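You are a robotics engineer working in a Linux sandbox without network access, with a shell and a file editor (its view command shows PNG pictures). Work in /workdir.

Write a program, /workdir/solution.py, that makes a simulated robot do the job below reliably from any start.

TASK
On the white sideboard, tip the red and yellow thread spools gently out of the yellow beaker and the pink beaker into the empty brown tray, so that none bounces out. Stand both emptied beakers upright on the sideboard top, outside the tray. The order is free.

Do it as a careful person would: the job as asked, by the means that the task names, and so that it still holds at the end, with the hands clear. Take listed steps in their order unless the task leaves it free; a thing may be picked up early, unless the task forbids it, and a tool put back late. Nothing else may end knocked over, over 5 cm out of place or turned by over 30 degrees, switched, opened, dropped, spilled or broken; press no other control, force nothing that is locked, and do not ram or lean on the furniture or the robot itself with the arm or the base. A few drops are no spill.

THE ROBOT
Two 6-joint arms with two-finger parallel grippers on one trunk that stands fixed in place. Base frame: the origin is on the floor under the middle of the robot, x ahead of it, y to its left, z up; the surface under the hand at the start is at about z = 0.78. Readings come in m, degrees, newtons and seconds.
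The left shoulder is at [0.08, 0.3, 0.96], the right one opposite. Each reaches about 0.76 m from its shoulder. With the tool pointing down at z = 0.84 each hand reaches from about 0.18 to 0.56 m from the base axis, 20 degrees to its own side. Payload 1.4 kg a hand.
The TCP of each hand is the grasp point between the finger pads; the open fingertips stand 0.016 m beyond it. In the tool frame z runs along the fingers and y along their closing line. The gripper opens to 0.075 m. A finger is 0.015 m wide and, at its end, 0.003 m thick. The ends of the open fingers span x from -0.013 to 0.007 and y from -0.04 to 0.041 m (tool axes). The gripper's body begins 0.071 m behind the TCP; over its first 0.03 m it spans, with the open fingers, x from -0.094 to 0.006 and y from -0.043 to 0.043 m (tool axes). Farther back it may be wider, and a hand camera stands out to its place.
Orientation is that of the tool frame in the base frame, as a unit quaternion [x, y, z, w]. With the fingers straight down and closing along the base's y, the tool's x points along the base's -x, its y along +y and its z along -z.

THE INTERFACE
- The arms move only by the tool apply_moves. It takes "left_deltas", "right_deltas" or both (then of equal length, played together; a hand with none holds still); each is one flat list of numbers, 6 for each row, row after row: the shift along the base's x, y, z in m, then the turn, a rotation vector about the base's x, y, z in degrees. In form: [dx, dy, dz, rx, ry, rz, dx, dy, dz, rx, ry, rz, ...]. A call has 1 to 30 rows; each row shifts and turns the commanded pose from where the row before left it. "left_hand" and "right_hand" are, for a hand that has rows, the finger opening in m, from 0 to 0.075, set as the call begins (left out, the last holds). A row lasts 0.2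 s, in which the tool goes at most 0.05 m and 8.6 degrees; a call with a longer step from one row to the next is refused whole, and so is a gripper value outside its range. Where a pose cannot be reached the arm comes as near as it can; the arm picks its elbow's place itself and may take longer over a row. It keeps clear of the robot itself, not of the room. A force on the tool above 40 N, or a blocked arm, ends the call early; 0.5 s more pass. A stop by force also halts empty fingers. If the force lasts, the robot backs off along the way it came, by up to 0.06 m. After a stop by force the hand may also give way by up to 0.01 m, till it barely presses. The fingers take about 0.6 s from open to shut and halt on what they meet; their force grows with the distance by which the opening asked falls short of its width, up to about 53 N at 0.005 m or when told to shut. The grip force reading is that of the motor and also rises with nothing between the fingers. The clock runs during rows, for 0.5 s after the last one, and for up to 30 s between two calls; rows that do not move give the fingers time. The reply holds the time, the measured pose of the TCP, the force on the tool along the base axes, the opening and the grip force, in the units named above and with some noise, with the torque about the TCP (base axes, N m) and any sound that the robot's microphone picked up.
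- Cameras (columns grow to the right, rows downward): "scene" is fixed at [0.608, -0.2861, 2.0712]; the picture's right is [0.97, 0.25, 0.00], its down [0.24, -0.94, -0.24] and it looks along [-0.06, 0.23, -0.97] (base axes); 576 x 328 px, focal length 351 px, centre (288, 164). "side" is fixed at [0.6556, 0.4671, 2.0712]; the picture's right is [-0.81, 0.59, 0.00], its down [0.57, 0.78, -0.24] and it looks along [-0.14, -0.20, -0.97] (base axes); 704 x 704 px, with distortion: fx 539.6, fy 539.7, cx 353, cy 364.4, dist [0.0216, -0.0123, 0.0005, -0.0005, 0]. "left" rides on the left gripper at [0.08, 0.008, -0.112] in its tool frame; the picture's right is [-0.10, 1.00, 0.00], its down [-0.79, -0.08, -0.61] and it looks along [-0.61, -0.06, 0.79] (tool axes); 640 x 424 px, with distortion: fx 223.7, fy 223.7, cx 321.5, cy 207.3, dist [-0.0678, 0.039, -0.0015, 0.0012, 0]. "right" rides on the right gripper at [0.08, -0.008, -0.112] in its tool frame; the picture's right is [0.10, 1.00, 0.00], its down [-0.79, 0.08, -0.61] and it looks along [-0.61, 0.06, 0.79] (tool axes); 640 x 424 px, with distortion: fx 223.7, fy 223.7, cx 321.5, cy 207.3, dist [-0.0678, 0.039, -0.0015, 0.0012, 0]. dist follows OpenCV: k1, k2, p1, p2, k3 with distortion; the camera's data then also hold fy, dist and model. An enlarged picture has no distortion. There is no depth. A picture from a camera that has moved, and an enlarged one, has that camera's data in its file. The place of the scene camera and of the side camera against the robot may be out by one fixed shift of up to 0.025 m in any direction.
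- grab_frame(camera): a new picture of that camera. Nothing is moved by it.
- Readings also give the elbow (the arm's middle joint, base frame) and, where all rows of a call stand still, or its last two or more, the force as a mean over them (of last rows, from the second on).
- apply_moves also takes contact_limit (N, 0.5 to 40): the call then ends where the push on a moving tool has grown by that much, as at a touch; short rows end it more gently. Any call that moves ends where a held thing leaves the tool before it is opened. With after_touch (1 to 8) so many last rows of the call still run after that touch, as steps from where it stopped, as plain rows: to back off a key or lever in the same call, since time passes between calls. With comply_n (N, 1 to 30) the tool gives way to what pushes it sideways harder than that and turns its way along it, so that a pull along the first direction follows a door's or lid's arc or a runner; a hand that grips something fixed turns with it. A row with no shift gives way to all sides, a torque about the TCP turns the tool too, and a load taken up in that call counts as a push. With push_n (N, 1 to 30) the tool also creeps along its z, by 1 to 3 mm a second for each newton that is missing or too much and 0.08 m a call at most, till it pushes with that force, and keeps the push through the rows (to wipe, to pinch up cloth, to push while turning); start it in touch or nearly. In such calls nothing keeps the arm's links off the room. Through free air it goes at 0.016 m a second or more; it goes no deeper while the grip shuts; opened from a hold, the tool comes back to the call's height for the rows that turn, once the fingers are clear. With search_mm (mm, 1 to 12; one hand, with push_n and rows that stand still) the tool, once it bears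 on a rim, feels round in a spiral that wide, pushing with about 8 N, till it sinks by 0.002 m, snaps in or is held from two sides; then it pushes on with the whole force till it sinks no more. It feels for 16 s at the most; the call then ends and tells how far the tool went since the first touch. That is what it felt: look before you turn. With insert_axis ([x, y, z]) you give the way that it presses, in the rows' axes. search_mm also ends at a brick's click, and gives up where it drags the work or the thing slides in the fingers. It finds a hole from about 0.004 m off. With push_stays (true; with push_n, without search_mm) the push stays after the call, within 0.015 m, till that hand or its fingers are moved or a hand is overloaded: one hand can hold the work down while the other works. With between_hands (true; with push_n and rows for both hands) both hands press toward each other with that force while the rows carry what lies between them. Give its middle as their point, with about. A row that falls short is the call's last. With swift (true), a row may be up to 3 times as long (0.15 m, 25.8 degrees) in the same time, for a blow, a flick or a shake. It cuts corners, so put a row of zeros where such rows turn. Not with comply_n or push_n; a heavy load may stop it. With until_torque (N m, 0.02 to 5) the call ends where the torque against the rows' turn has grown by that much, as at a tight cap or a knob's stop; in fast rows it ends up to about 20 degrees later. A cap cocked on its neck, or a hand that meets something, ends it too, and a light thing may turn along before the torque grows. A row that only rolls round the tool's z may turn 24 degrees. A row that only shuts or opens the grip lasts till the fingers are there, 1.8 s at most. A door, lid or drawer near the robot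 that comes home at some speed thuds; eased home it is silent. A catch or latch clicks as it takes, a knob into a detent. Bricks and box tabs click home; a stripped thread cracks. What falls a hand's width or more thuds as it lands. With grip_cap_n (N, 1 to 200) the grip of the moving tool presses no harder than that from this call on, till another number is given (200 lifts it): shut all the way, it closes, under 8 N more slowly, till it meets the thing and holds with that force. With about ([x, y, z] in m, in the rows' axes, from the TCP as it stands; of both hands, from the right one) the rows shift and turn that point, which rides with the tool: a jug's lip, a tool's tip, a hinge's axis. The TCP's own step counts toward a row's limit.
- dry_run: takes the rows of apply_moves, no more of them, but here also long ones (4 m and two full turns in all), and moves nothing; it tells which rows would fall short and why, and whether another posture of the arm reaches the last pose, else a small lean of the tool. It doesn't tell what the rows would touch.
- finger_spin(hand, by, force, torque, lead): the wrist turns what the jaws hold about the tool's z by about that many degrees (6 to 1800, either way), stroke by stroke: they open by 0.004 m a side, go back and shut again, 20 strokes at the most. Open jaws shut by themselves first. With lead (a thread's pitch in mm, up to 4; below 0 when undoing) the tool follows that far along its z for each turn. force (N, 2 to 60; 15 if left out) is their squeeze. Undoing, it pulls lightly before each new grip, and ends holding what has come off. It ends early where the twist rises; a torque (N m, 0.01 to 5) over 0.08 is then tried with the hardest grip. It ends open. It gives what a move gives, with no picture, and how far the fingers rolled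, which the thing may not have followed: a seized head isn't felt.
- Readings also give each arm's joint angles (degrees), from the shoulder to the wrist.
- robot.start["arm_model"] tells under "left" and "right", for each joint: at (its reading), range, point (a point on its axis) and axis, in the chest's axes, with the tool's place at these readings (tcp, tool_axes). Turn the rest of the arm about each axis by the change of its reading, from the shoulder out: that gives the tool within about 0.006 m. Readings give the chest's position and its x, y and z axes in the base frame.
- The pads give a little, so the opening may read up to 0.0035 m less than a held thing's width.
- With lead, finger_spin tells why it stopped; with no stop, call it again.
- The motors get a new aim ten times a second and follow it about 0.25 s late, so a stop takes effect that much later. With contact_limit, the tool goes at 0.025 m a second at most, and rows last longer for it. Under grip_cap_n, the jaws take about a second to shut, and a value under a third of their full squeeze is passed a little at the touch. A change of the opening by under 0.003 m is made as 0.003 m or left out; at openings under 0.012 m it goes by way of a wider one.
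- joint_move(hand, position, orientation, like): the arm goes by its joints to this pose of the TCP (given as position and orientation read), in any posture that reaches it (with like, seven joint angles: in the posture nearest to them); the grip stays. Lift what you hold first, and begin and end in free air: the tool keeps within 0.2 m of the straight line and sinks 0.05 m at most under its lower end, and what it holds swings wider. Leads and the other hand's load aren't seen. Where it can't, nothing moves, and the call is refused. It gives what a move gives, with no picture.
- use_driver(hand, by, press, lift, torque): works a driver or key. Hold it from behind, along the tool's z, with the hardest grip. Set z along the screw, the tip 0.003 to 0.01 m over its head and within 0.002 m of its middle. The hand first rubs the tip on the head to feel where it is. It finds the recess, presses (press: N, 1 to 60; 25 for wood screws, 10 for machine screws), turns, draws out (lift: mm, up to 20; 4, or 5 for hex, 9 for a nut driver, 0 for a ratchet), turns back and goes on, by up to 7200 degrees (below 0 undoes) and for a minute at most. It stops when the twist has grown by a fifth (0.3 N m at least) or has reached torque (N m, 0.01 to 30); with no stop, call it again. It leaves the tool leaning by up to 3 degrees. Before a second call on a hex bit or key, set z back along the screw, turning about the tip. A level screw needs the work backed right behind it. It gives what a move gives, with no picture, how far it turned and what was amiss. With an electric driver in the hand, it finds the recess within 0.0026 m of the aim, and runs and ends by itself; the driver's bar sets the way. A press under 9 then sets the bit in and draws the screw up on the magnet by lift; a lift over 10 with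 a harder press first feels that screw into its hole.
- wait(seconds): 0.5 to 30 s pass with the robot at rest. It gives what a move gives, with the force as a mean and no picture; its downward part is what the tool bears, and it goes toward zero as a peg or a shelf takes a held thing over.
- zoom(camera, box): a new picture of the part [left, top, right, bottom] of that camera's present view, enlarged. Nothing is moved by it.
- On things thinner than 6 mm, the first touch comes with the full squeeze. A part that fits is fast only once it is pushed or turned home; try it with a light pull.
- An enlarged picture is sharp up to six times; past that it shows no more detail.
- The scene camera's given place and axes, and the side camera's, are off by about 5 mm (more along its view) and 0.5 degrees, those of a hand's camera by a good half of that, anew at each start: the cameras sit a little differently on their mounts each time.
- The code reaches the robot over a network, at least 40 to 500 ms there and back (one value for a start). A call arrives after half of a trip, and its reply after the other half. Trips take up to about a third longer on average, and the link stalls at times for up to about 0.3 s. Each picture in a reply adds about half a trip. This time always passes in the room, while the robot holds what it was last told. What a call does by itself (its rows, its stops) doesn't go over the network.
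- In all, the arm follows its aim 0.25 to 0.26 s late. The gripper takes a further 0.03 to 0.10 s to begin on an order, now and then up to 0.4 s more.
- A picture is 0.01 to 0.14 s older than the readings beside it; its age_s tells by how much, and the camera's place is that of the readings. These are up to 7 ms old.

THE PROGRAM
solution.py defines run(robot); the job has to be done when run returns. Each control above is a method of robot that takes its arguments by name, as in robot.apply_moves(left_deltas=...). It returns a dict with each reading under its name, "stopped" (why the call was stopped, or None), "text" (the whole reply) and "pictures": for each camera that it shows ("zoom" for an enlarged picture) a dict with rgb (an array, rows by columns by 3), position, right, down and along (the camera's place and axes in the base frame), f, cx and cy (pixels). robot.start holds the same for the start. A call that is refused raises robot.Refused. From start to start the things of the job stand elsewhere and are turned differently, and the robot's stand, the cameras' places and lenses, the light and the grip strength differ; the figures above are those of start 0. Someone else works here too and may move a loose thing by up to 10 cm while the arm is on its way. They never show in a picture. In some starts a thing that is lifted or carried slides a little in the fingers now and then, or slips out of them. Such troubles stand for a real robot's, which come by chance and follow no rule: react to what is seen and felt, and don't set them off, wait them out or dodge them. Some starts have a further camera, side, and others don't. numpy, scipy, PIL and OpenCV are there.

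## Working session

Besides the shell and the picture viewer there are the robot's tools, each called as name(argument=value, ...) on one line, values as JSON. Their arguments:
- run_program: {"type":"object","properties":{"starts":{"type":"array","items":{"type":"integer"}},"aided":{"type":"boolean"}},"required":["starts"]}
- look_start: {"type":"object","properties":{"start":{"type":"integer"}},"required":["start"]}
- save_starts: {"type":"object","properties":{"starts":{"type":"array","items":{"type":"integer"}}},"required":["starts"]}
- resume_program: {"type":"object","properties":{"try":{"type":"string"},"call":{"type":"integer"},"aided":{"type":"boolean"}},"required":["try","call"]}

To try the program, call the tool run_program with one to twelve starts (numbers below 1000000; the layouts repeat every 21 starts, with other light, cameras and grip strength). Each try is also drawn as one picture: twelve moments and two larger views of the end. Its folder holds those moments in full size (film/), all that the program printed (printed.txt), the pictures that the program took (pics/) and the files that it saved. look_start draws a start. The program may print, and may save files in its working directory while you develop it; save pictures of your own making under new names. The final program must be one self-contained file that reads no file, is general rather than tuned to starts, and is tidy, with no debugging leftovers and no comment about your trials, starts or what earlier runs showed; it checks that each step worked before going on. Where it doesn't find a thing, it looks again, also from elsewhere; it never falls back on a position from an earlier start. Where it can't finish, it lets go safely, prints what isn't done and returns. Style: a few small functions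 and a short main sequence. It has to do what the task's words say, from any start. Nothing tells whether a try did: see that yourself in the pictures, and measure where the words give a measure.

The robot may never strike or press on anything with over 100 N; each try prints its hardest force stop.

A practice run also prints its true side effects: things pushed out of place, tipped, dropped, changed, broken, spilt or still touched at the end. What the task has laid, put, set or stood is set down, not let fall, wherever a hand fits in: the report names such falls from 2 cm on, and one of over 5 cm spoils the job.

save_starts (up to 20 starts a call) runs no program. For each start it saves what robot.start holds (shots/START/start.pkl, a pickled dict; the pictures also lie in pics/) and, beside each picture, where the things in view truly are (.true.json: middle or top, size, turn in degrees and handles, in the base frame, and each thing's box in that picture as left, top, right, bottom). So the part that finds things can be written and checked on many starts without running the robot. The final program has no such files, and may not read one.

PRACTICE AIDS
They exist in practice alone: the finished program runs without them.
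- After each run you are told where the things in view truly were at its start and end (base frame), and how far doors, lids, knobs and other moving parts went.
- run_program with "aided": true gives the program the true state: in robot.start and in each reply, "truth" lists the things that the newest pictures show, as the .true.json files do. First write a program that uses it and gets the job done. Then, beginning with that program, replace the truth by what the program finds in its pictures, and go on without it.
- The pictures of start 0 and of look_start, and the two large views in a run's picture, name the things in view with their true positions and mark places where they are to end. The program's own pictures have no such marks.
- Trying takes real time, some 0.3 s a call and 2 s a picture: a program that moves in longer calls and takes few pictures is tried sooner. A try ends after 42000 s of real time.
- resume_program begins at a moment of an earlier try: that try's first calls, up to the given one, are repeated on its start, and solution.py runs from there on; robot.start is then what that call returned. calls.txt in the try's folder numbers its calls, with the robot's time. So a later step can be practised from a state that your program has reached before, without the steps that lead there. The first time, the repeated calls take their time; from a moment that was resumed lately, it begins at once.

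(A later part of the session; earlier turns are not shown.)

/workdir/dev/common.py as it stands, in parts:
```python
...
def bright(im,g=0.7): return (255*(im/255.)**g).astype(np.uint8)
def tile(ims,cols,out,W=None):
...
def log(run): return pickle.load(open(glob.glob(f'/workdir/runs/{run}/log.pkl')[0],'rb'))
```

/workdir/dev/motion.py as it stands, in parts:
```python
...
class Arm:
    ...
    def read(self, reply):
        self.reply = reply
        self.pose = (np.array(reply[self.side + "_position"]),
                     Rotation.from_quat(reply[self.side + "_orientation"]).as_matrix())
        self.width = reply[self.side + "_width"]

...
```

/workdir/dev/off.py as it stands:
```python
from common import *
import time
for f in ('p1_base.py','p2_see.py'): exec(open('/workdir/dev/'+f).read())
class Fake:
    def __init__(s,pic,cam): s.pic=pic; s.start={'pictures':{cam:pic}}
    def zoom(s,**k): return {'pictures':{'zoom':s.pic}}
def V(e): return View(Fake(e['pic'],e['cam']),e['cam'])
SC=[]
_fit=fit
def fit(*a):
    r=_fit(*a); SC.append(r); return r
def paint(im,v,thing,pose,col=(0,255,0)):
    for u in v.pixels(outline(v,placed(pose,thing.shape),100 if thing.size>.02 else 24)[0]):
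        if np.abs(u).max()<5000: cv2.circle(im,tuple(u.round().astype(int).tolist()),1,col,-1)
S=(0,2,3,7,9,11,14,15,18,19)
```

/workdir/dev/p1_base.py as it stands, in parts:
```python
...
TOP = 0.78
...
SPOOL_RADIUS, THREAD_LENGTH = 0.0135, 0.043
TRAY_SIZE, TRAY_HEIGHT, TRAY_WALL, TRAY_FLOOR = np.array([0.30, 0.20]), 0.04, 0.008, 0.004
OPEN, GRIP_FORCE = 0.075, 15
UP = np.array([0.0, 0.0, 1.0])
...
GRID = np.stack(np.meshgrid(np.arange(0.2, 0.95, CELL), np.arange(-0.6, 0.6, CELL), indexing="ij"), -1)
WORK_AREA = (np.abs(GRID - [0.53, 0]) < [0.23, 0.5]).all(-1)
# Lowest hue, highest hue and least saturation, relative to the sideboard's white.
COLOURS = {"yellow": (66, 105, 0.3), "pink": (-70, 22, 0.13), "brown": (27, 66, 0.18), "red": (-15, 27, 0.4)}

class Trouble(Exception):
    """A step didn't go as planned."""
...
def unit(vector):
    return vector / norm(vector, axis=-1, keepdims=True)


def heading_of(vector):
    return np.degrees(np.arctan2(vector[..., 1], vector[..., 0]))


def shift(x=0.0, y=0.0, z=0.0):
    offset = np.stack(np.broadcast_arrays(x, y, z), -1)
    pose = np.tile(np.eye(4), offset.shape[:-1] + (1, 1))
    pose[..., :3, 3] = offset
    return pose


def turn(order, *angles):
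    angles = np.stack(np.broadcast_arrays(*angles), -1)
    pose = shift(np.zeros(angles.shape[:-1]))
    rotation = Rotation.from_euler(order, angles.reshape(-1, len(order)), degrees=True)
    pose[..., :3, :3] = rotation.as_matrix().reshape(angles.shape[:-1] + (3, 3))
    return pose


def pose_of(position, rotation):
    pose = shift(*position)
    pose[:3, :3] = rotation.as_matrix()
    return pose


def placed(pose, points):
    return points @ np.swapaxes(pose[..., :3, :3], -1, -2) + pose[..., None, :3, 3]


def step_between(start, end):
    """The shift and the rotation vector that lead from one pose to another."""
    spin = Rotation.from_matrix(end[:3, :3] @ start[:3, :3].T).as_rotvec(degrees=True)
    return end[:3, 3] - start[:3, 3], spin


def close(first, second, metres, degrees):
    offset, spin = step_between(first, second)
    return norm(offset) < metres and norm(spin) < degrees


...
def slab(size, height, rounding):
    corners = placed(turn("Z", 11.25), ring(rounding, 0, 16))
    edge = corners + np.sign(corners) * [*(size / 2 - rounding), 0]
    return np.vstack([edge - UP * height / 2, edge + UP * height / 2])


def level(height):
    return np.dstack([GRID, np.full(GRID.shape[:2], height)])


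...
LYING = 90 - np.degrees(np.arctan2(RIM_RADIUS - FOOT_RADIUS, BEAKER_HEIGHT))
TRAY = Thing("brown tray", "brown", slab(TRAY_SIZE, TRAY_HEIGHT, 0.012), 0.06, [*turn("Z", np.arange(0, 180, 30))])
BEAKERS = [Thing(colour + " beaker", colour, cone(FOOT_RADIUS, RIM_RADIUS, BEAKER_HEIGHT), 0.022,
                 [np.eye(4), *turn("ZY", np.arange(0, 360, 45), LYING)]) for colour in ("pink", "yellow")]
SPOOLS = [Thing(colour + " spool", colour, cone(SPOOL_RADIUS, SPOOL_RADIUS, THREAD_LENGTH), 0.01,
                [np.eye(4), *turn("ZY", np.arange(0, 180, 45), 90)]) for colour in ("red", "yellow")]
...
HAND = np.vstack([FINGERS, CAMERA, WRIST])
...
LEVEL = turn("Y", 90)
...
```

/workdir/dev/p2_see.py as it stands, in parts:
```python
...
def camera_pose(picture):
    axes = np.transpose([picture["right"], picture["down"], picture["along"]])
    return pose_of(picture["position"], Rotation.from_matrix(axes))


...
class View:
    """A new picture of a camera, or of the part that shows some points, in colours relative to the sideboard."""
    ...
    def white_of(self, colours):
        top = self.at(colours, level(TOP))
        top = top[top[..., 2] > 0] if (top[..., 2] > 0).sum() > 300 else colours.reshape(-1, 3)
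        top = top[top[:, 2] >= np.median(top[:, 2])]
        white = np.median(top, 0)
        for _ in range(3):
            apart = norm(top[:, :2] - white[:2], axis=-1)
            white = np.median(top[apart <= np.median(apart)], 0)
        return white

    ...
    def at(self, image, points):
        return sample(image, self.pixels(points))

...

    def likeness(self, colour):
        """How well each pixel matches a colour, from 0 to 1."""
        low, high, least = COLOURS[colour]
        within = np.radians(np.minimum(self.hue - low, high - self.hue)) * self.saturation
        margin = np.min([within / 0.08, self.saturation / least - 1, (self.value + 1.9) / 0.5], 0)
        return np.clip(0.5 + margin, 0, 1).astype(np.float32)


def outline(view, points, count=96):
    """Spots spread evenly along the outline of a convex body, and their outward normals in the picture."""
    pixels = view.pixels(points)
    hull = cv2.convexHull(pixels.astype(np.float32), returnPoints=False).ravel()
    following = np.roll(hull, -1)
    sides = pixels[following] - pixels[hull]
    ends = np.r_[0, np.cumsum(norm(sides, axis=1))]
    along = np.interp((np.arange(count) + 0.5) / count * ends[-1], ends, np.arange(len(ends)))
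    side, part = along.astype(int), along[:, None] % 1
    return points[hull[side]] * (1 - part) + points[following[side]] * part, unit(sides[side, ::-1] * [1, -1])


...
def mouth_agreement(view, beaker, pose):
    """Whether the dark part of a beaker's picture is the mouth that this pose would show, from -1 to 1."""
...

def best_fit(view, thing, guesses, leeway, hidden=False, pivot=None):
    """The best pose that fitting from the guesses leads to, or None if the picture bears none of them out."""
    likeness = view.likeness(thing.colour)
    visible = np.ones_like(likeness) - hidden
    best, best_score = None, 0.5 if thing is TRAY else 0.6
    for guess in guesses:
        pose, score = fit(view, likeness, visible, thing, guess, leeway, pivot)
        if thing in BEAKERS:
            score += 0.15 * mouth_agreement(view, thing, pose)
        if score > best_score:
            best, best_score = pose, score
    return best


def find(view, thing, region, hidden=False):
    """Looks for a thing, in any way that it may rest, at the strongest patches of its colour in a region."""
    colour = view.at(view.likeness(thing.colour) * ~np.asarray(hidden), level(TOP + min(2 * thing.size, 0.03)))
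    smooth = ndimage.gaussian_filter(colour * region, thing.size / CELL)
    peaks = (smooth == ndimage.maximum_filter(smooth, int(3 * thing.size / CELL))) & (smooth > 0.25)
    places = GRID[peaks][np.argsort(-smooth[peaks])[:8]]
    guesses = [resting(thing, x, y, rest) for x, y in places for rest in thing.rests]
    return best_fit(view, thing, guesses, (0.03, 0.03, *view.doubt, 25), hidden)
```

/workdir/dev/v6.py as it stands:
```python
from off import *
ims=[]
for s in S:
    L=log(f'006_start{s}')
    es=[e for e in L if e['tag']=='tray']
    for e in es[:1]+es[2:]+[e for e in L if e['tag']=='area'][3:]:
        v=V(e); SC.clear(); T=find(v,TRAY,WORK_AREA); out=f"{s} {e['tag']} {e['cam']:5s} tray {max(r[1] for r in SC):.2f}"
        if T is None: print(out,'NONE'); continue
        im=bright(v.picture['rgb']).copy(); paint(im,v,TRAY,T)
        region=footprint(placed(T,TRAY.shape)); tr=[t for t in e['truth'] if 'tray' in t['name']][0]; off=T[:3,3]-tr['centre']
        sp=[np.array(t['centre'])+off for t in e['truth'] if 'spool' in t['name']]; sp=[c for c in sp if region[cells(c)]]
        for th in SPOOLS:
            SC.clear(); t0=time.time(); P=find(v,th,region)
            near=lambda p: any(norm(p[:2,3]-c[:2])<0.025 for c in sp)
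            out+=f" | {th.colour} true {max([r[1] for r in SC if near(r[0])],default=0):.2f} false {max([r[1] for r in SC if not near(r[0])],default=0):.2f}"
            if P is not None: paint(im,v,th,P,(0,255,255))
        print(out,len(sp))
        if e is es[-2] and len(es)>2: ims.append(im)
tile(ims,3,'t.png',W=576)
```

View /workdir/dev/t.png

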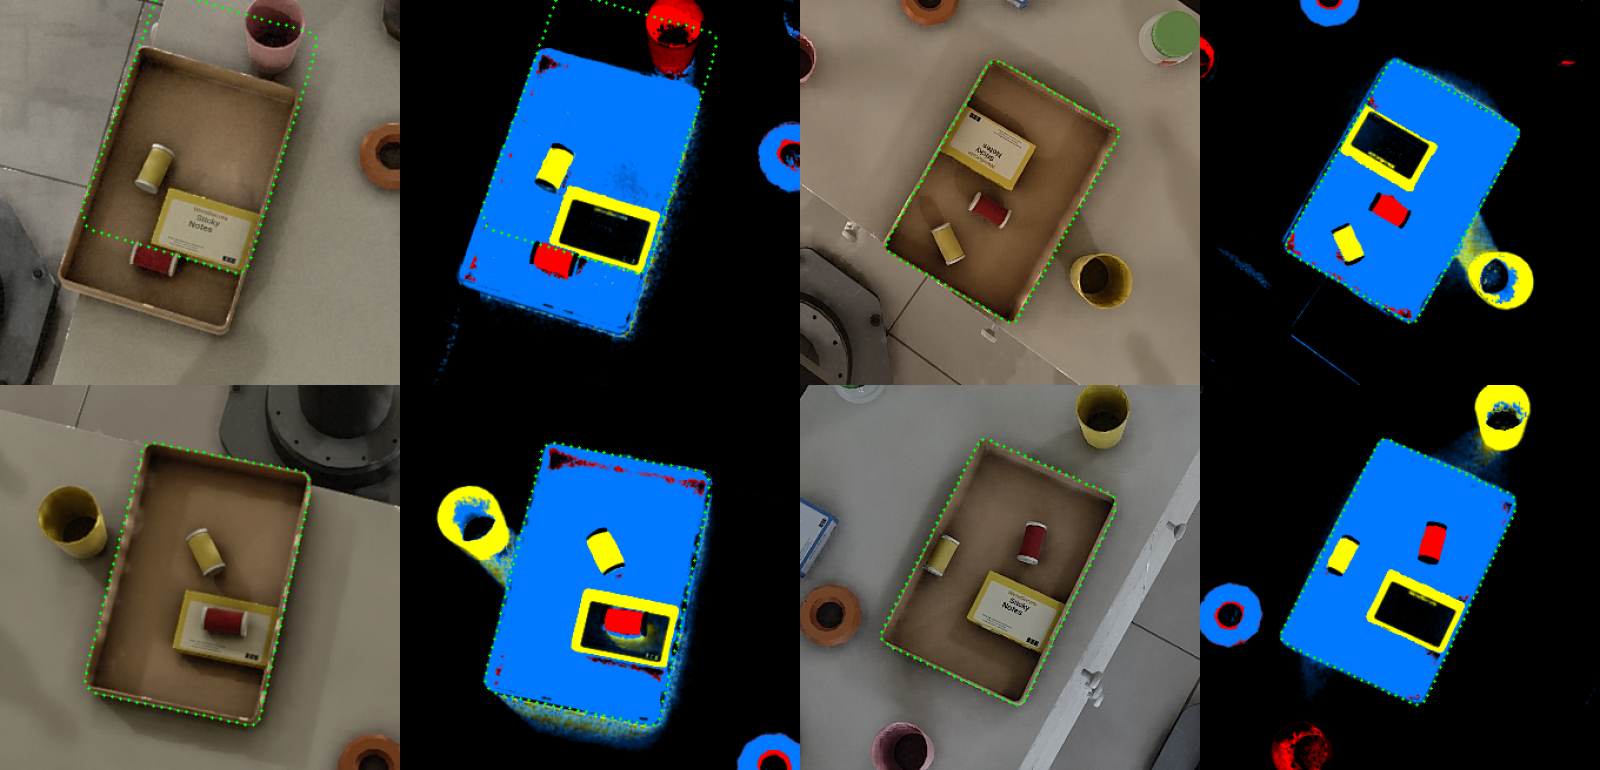

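```bash
cd /workdir/dev; python3 - <<'E'
s=open('p2_see.py').read()
s=s.replace('''    def likeness(self, colour):
        """How well each pixel matches a colour, from 0 to 1."""''','''    def likeness(self, colour):
        """How well each pixel matches a colour, from 0 to 1."""''')
s=s.replace('''def outline(view''','''def body_likeness(view, thing):
    """How well each pixel matches a thing; what lies in the tray counts as tray."""
    likeness = view.likeness(thing.colour)
    if thing is TRAY:
        solid = cv2.morphologyEx((likeness > 0.5).astype(np.uint8), cv2.MORPH_CLOSE, np.ones((7, 7)))
        likeness[ndimage.binary_erosion(ndimage.binary_fill_holes(solid), iterations=2)] = 1
    return likeness


def outline(view''')
s=s.replace('''def best_fit(''','''def flange_agreement(view, likeness, pose):
    """Whether the thread's colour fills a spool in this pose and stops at both flanges, from -1 to 0."""
    facing = unit(placed(inv(pose), view.position[None])[0] * [1, 1, 0]) * SPOOL_RADIUS
    along = np.outer([-1, 0, 1], [0.012, 0, 0]) [..., None]
    heights = np.array([[-0.027, -0.025, -0.023], [-0.012, 0, 0.012], [0.023, 0.025, 0.027]])
    first, thread, last = view.at(likeness, placed(pose, facing + heights[..., None] * UP)).min(1)
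    return min(thread, 1 - first, 1 - last) - 1


def best_fit(''').replace("    along = np.outer([-1, 0, 1], [0.012, 0, 0]) [..., None]\n","")
s=s.replace('''    likeness = view.likeness(thing.colour)
    visible''','''    likeness = body_likeness(view, thing)
    visible''')
s=s.replace('''        if score > best_score''','''        if thing in SPOOLS:
            score += 0.1 + 0.5 * flange_agreement(view, likeness, pose)
        if score > best_score''')
s=s.replace("view.at(view.likeness(thing.colour) * ~np","view.at(body_likeness(view, thing) * ~np")
open('p2_see.py','w').write(s)
s=open('p1_base.py').read().replace('"brown": (27, 66, 0.18)','"brown": (27, 66, 0.21)'); open('p1_base.py','w').write(s)
s=open('off.py').read().replace("r=_fit(*a); SC.append(r); return r","""r=_fit(*a); v,l,_,th=a[:4]
    SC.append((r[0],r[1]+(0.15*mouth_agreement(v,th,r[0]) if th in BEAKERS else 0.1+0.5*flange_agreement(v,l,r[0]) if th in SPOOLS else 0))); return r""")
open('off.py','w').write(s)
s=open('v6.py').read().replace("        if e is es[-2] and len(es)>2: ims.append(im)\n","").replace("tile(ims,3,'t.png',W=576)","").replace("print(out,len(sp))","rows.append(out.replace(' true','').replace(' false','/').replace('tray ','',1)+f' n{len(sp)}')").replace("ims=[]","rows=[]")+"print('\\n'.join(rows))\n"
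open('v6.py','w').write(s)
E
python3 v6.py
```

```text
14 tray scene tray 0.46 NONE
14 tray scene tray 0.46 NONE
0 scene tray 0.83 | red 0.00/ 0.00 | yellow 0.00/ 0.45 n0
0 scene tray 0.81 | red 0.98/ 0.00 | yellow 0.94/ 0.45 n2
0 side  tray 0.63 | red 0.93/ 0.00 | yellow 0.86/ 0.09 n2
0 area scene 0.88 | red 1.07/ -0.03 | yellow 0.92/ 0.65 n2
2 scene tray 0.79 | red 0.00/ 0.00 | yellow 0.00/ 0.26 n0
2 scene tray 0.76 | red 0.81/ 0.00 | yellow 0.85/ 0.18 n2
2 side  tray 0.73 | red 0.76/ 0.00 | yellow 0.76/ 0.21 n2
2 area scene 0.89 | red 0.76/ 0.00 | yellow 0.58/ 0.31 n2
3 scene tray 0.75 | red 0.00/ 0.00 | yellow 0.00/ 0.33 n0
3 scene tray 0.77 | red 1.09/ 0.00 | yellow 1.09/ 0.28 n2
3 side  tray 0.76 | red 0.68/ -0.05 | yellow 0.74/ 0.10 n2
3 area scene 0.81 | red 1.07/ 0.00 | yellow 1.05/ 0.56 n2
7 scene tray 0.78 | red 0.00/ 0.00 | yellow 0.00/ 0.30 n0
9 scene tray 0.75 | red 0.00/ 0.00 | yellow 0.00/ 0.18 n0
9 scene tray 0.72 | red 0.71/ 0.00 | yellow 1.00/ 0.12 n2
9 side  tray 0.76 | red 0.79/ 0.00 | yellow 0.94/ 0.24 n2
9 area scene 0.86 | red 0.65/ 0.00 | yellow 1.08/ 0.33 n2
11 scene tray 0.56 | red 0.00/ 0.00 | yellow 0.00/ 0.47 n0
11 scene tray 0.55 | red 1.09/ 0.00 | yellow 0.92/ 0.44 n2
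11 side  tray 0.59 | red 0.00/ 0.75 | yellow 0.83/ 0.33 n2
11 area scene 0.66 | red 1.08/ 0.00 | yellow 1.01/ 0.57 n2
14 side  tray 0.60 | red 0.17/ 0.71 | yellow 0.00/ 0.79 n2
14 area scene 0.85 | red 0.69/ -0.01 | yellow 0.83/ 0.54 n2
15 scene tray 0.87 | red 0.00/ 0.00 | yellow 0.00/ 0.42 n0
15 scene tray 0.91 | red 1.01/ 0.00 | yellow 1.09/ 0.41 n2
15 side  tray 0.76 | red 0.79/ 0.00 | yellow 0.76/ 0.23 n2
15 area scene 0.92 | red 1.07/ 0.00 | yellow 1.05/ 0.41 n2
18 scene tray 0.80 | red 0.00/ 0.00 | yellow 0.00/ 0.27 n0
18 scene tray 0.80 | red 0.70/ 0.00 | yellow 0.79/ 0.26 n2
18 side  tray 0.69 | red 0.79/ 0.00 | yellow 0.77/ 0.19 n2
18 area scene 0.91 | red 0.69/ 0.00 | yellow 0.71/ 0.57 n2
19 scene tray 0.79 | red 0.00/ 0.00 | yellow 0.00/ 0.46 n0
19 scene tray 0.80 | red 1.09/ 0.00 | yellow 0.00/ 0.44 n1
19 side  tray 0.94 | red 0.72/ 0.01 | yellow 0.00/ 0.29 n1
19 area scene 0.81 | red 1.08/ 0.00 | yellow 0.00/ 0.42 n1
```

```bash
cd /workdir/dev; cat > v8.py <<'E'
from off import *
data=[]
for s in S:
    for e in [e for e in log(f'006_start{s}') if e['tag']=='tray'][::3]:
        v=V(e); t=[t for t in e['truth'] if 'tray' in t['name']][0]; data.append((s,v,shift(*t['centre'])@turn("Z",t['yaw'])))
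def ev():
    out=[]
    for s,v,T in data:
        l=body_likeness(v,TRAY); P,sc=_fit(v,l,np.ones_like(l),TRAY,T,(.03,.03,.01,.5,.5,10),None); out.append(sc)
    return np.mean(out).round(3),np.min(out).round(2)
from off import _fit
for top,foot,r in ((0,0,.012),(0,.006,.012),(0,.012,.012),(.003,.006,.012),(0,.006,.008),(0,.006,.016)):
    a=slab(TRAY_SIZE-top,.04,r); b=slab(TRAY_SIZE-foot,.04,r); TRAY.shape=np.vstack([b[:16],a[16:]]); print(top,foot,r,ev())
TRAY.shape=slab(TRAY_SIZE,.04,.012)
for c in ((27,66,.21),(27,60,.21),(22,60,.21),(22,60,.25),(15,58,.21)):
    COLOURS['brown']=c; print(c,ev())
COLOURS['brown']=(27,66,.21); ims=[]
for s,v,T in data:
    if s in(11,14) and v.camera=='scene':
        l=body_likeness(v,TRAY); P,sc=_fit(v,l,np.ones_like(l),TRAY,T,(.03,.03,.01,.5,.5,10),None)
        im=bright(v.picture['rgb']).copy(); paint(im,v,TRAY,P); ims+=[im[:,130:450],(l[:,130:450]*255).astype(np.uint8)]
tile(ims,4,'t.png')
E
python3 v8.py
```

```text
0 0 0.012 (np.float64(0.728), np.float64(0.47))
0 0.006 0.012 (np.float64(0.728), np.float64(0.5))
0 0.012 0.012 (np.float64(0.715), np.float64(0.49))
0.003 0.006 0.012 (np.float64(0.723), np.float64(0.47))
0 0.006 0.008 (np.float64(0.736), np.float64(0.5))
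0 0.006 0.016 (np.float64(0.72), np.float64(0.47))
(27, 66, 0.21) (np.float64(0.728), np.float64(0.47))
(27, 60, 0.21) (np.float64(0.785), np.float64(0.59))
(22, 60, 0.21) (np.float64(0.786), np.float64(0.59))
(22, 60, 0.25) (np.float64(0.76), np.float64(0.57))
(15, 58, 0.21) (np.float64(0.8), np.float64(0.59))
```

View /workdir/dev/t.png

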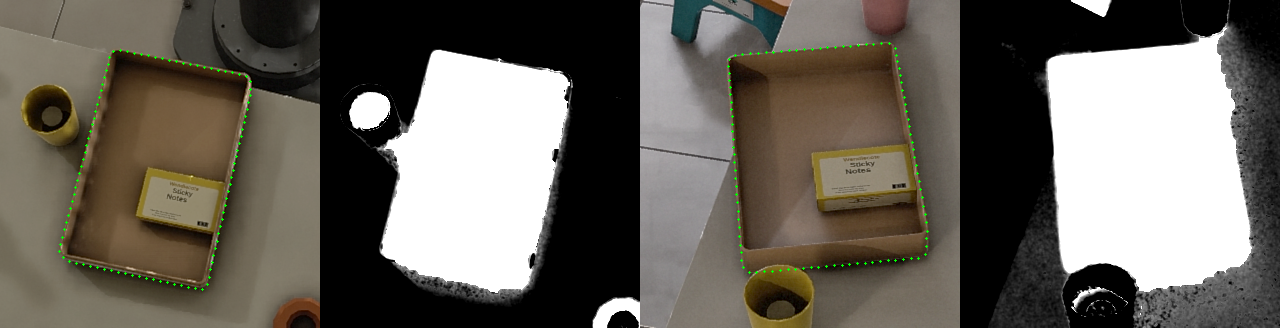

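```bash
cd /workdir/dev; python3 - <<'E'
s=open('p1_base.py').read().replace('"brown": (27, 66, 0.21)','"brown": (18, 59, 0.21)').replace("TRAY_HEIGHT, 0.012)","TRAY_HEIGHT, 0.01)"); open('p1_base.py','w').write(s)
s=open('p2_see.py').read()
s=s.replace('''        top = self.at(colours, level(TOP))
        top = top[top[..., 2] > 0] if (top[..., 2] > 0).sum() > 300 else colours.reshape(-1, 3)
''','''        top = self.at(colours, level(TOP))[WORK_AREA & (GRID[..., 0] > 0.46)]
        top = top[top[:, 2] > 0] if (top[:, 2] > 0).sum() > 300 else colours.reshape(-1, 3)
''')
open('p2_see.py','w').write(s)
E
cat > v9.py <<'E'
from off import *
import sys
res={}
for s in S:
    L=log(f'006_start{s}')
    for e in L:
        if e['tag'] in('area','tray'):
            v=V(e); SC.clear(); find(v,TRAY,WORK_AREA); res.setdefault('tray '+e['tag'],[]).append(max(r[1] for r in SC))
        if e['tag'] in('high','entry','T106','pre','lifted'):
            v=V(e); res.setdefault('sat table '+e['tag'],[]).append(np.median(v.saturation[v.value>-0.4]))
for k,x in res.items(): print(k,np.percentile(x,[0,10,50,90,100]).round(2))
E
python3 v9.py
cat > p3_arm.py <<'E'

# Moving

class Arm:
    """One arm: its kinematics, its readings and its basic moves."""

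    def __init__(self, robot, side):
        self.robot, self.side = robot, side
        model = robot.start["arm_model"][side]
        used = np.any(model["axis"], axis=1)
        joints = np.array(model["point"])[used] + robot.start["chest position"]
        tool = pose_of(np.add(model["tcp"], robot.start["chest position"]),
                       Rotation.from_matrix(np.transpose(model["tool_axes"])))
        wrist = joints[5] + tool[:3, 2] * ((joints[4] - joints[5]) @ tool[:3, 2])
        self.base = np.r_[joints[0, :2], joints[1, 2]]
        self.links = norm(np.diff([self.base, *joints[1:4], wrist], axis=0), axis=1)
        self.wrist = shift(*placed(inv(tool), wrist[None])[0]) @ inv(LEVEL)
        angles = self.angles(tool)
        link = turn("ZY", angles[0], angles[1:4].sum())[:3]
        axes = np.array([UP, link[:, 1], link[:, 1], link[:, 1], link[:, 2], tool[:3, 2]])
        signs = np.sign((np.array(model["axis"])[used] * axes).sum(1))
        spans = np.array(model["range"])[used] - np.array(model["at"])[used, None]
        self.limits = np.sort(angles[:, None] + signs[:, None] * spans, axis=1)
        self.limits[2, 0] = max(self.limits[2, 0], 10.0)
        self.read(robot.start)
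        self.mount = inv(self.pose) @ camera_pose(robot.start["pictures"][side])
        self.command, self.aim_off, self.shut = self.pose, np.zeros(3), False
        self.parking = shift(*self.base) @ turn("Z", 80 if side == "left" else -80) @ shift(0.27, 0, 0.04)
        self.parking = self.parking @ turn("Y", 55) @ LEVEL

    def angles(self, pose):
        """The joint angles for one or many poses of the tool; NaN beyond the arm's reach."""
        offset, upper, fore, hand = self.links
        wrist = shift(*-self.base) @ pose @ self.wrist
        swing = heading_of(wrist[..., :3, 3])
        wrist = turn("Z", -swing) @ wrist
        pitch = (np.arctan2(-wrist[..., 2, 0], wrist[..., 0, 0]) + np.pi / 2) % (2 * np.pi) - np.pi / 2
        yaw = np.arcsin(np.clip(wrist[..., 1, 0], -1, 1))
        roll = np.arctan2(-wrist[..., 1, 2], wrist[..., 1, 1])
        ahead, below = wrist[..., 0, 3] - offset - hand * np.cos(pitch), -wrist[..., 2, 3] - hand * np.sin(pitch)
        cosine = (ahead ** 2 + below ** 2 - upper ** 2 - fore ** 2) / (2 * upper * fore)
        elbow = np.arccos(np.where(np.abs(cosine) < 1, cosine, np.nan))
        shoulder = np.arctan2(below, ahead) - np.arctan2(fore * np.sin(elbow), upper + fore * np.cos(elbow))
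        return np.stack([swing, *np.degrees([shoulder, elbow, pitch - shoulder - elbow, yaw, roll])], -1)

    def pose_at(self, angles):
        pose = shift(*self.base) @ turn("Z", angles[0])
        for length, pitch in zip(self.links, [0, *angles[1:4]]):
            pose = pose @ turn("Y", pitch) @ shift(length)
        return pose @ turn("ZX", *angles[4:]) @ inv(self.wrist)

    def slack(self, pose):
        """Degrees left to the nearest joint limit; negative where the pose is out of reach."""
        angles = self.angles(pose)
        return np.nan_to_num(np.minimum(angles - self.limits[:, 0], self.limits[:, 1] - angles).min(-1), nan=-90)

    def heading_to(self, pose):
        return heading_of(pose[..., :3, 3] - self.base)

    def read(self, reply):
        self.pose = pose_of(reply[self.side + "_position"], Rotation.from_quat(reply[self.side + "_orientation"]))
        self.width = reply[self.side + "_width"]

    def look(self):
        view = View(self.robot, self.side)
        self.pose = camera_pose(view.picture) @ inv(self.mount)
        return view

    def follow(self, poses, step=0.025, spin_step=6.0, rest=2, **options):
        """Runs straight through the poses, then rests for some rows."""
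        rows, last = [], self.command
        for pose in poses:
            offset, spin = step_between(last, pose)
            count = int(max(norm(offset) / step, norm(spin) / spin_step)) + 1
            rows += [np.r_[offset, spin] / count] * count
            last = pose
        rows += [np.zeros(6)] * rest
        for first in range(0, len(rows), 30):
            deltas = np.ravel(rows[first:first + 30]).tolist()
            reply = self.robot.apply_moves(**{self.side + "_deltas": deltas}, **options)
            self.read(reply)
            if reply["stopped"]:
                self.command, self.aim_off = self.pose, np.zeros(3)
                raise Trouble(f"the {self.side} arm was stopped: {reply['stopped']}")
        self.command = last

    def glide(self, poses, step=0.012, spin_step=4.0):
        """Goes to one pose after the other and aims each off by what the soft joints fell short of the last."""
        for pose in poses:
            self.follow([shift(*self.aim_off) @ pose], step, spin_step)
            self.aim_off = np.clip(self.aim_off + 0.7 * (pose - self.pose)[:3, 3], -0.015, 0.015)

    def travel(self, goal, height=0.0, load=HAND):
        """Turns all joints evenly to a pose and keeps the hand's points above a height on the way."""
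        start, end = self.angles(self.command), self.angles(goal)
        if np.isnan(start + end).any():
            path = [self.command, goal]
        else:
            path = [self.pose_at(angles) for angles in np.linspace(start, end, int(np.abs(end - start).max() / 5) + 2)]
        path = [shift(z=max(height - placed(pose, load)[:, 2].min(), 0)) @ pose for pose in path]
        self.aim_off = np.zeros(3)
        self.follow([*path, goal], *((0.025, 6.0) if self.shut else (0.04, 8.0)))

    def grip(self):
        self.shut = True
        self.follow([], rest=7, grip_cap_n=GRIP_FORCE, **{self.side + "_hand": 0.0})

    def open(self):
        self.shut = False
        self.follow([], rest=4, **{self.side + "_hand": OPEN})

    def holding(self):
        return self.shut and self.width > 0.015

    def park(self):
        """Takes the empty hand up and aside, out of the cameras' view."""
        if not close(self.command, self.parking, 0.01, 2):
            self.travel(self.parking, TOP + 0.12)

E
cat > v10.py <<'E'
from off import *
exec(open('p3_arm.py').read())
class R: start=start(0)
for side in('left','right'):
    a=Arm(R,side); print(a.limits.round().tolist(), a.angles(a.pose).round(1), np.abs(a.pose_at(a.angles(a.parking))-a.parking).max(), a.mount[:3,3].round(3), a.slack(a.parking), placed(a.parking,HAND)[:,2].min())
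E
python3 v10.py
```

```text
tray area [0.63 0.78 0.84 0.91 0.94]
tray tray [0.37 0.73 0.83 0.89 0.95]
sat table high [0.02 0.03 0.04 0.04 0.05]
sat table pre [0.02 0.02 0.04 0.23 0.26]
sat table lifted [0.02 0.02 0.03 0.12 0.31]
sat table entry [0.03 0.03 0.04 0.06 0.07]
sat table T106 [0.02 0.03 0.05 0.06 0.06]
[[-173.0, 148.0], [-178.0, 28.0], [10.0, 161.0], [-74.0, 102.0], [-88.0, 88.0], [-118.0, 118.0]] [ -0.2 -63.3  79.5  73.7  -0.5   0.4] 2.220446049250313e-16 [ 0.081  0.007 -0.112] 42.41199651956732 0.9828785322369188
[[-148.0, 173.0], [-178.0, 28.0], [10.0, 161.0], [-74.0, 102.0], [-88.0, 88.0], [-118.0, 118.0]] [  0.3 -63.3  79.6  73.5   0.3  -0.2] 2.220446049250313e-16 [ 0.081 -0.008 -0.113] 42.41243484361041 0.9828785322369188
```

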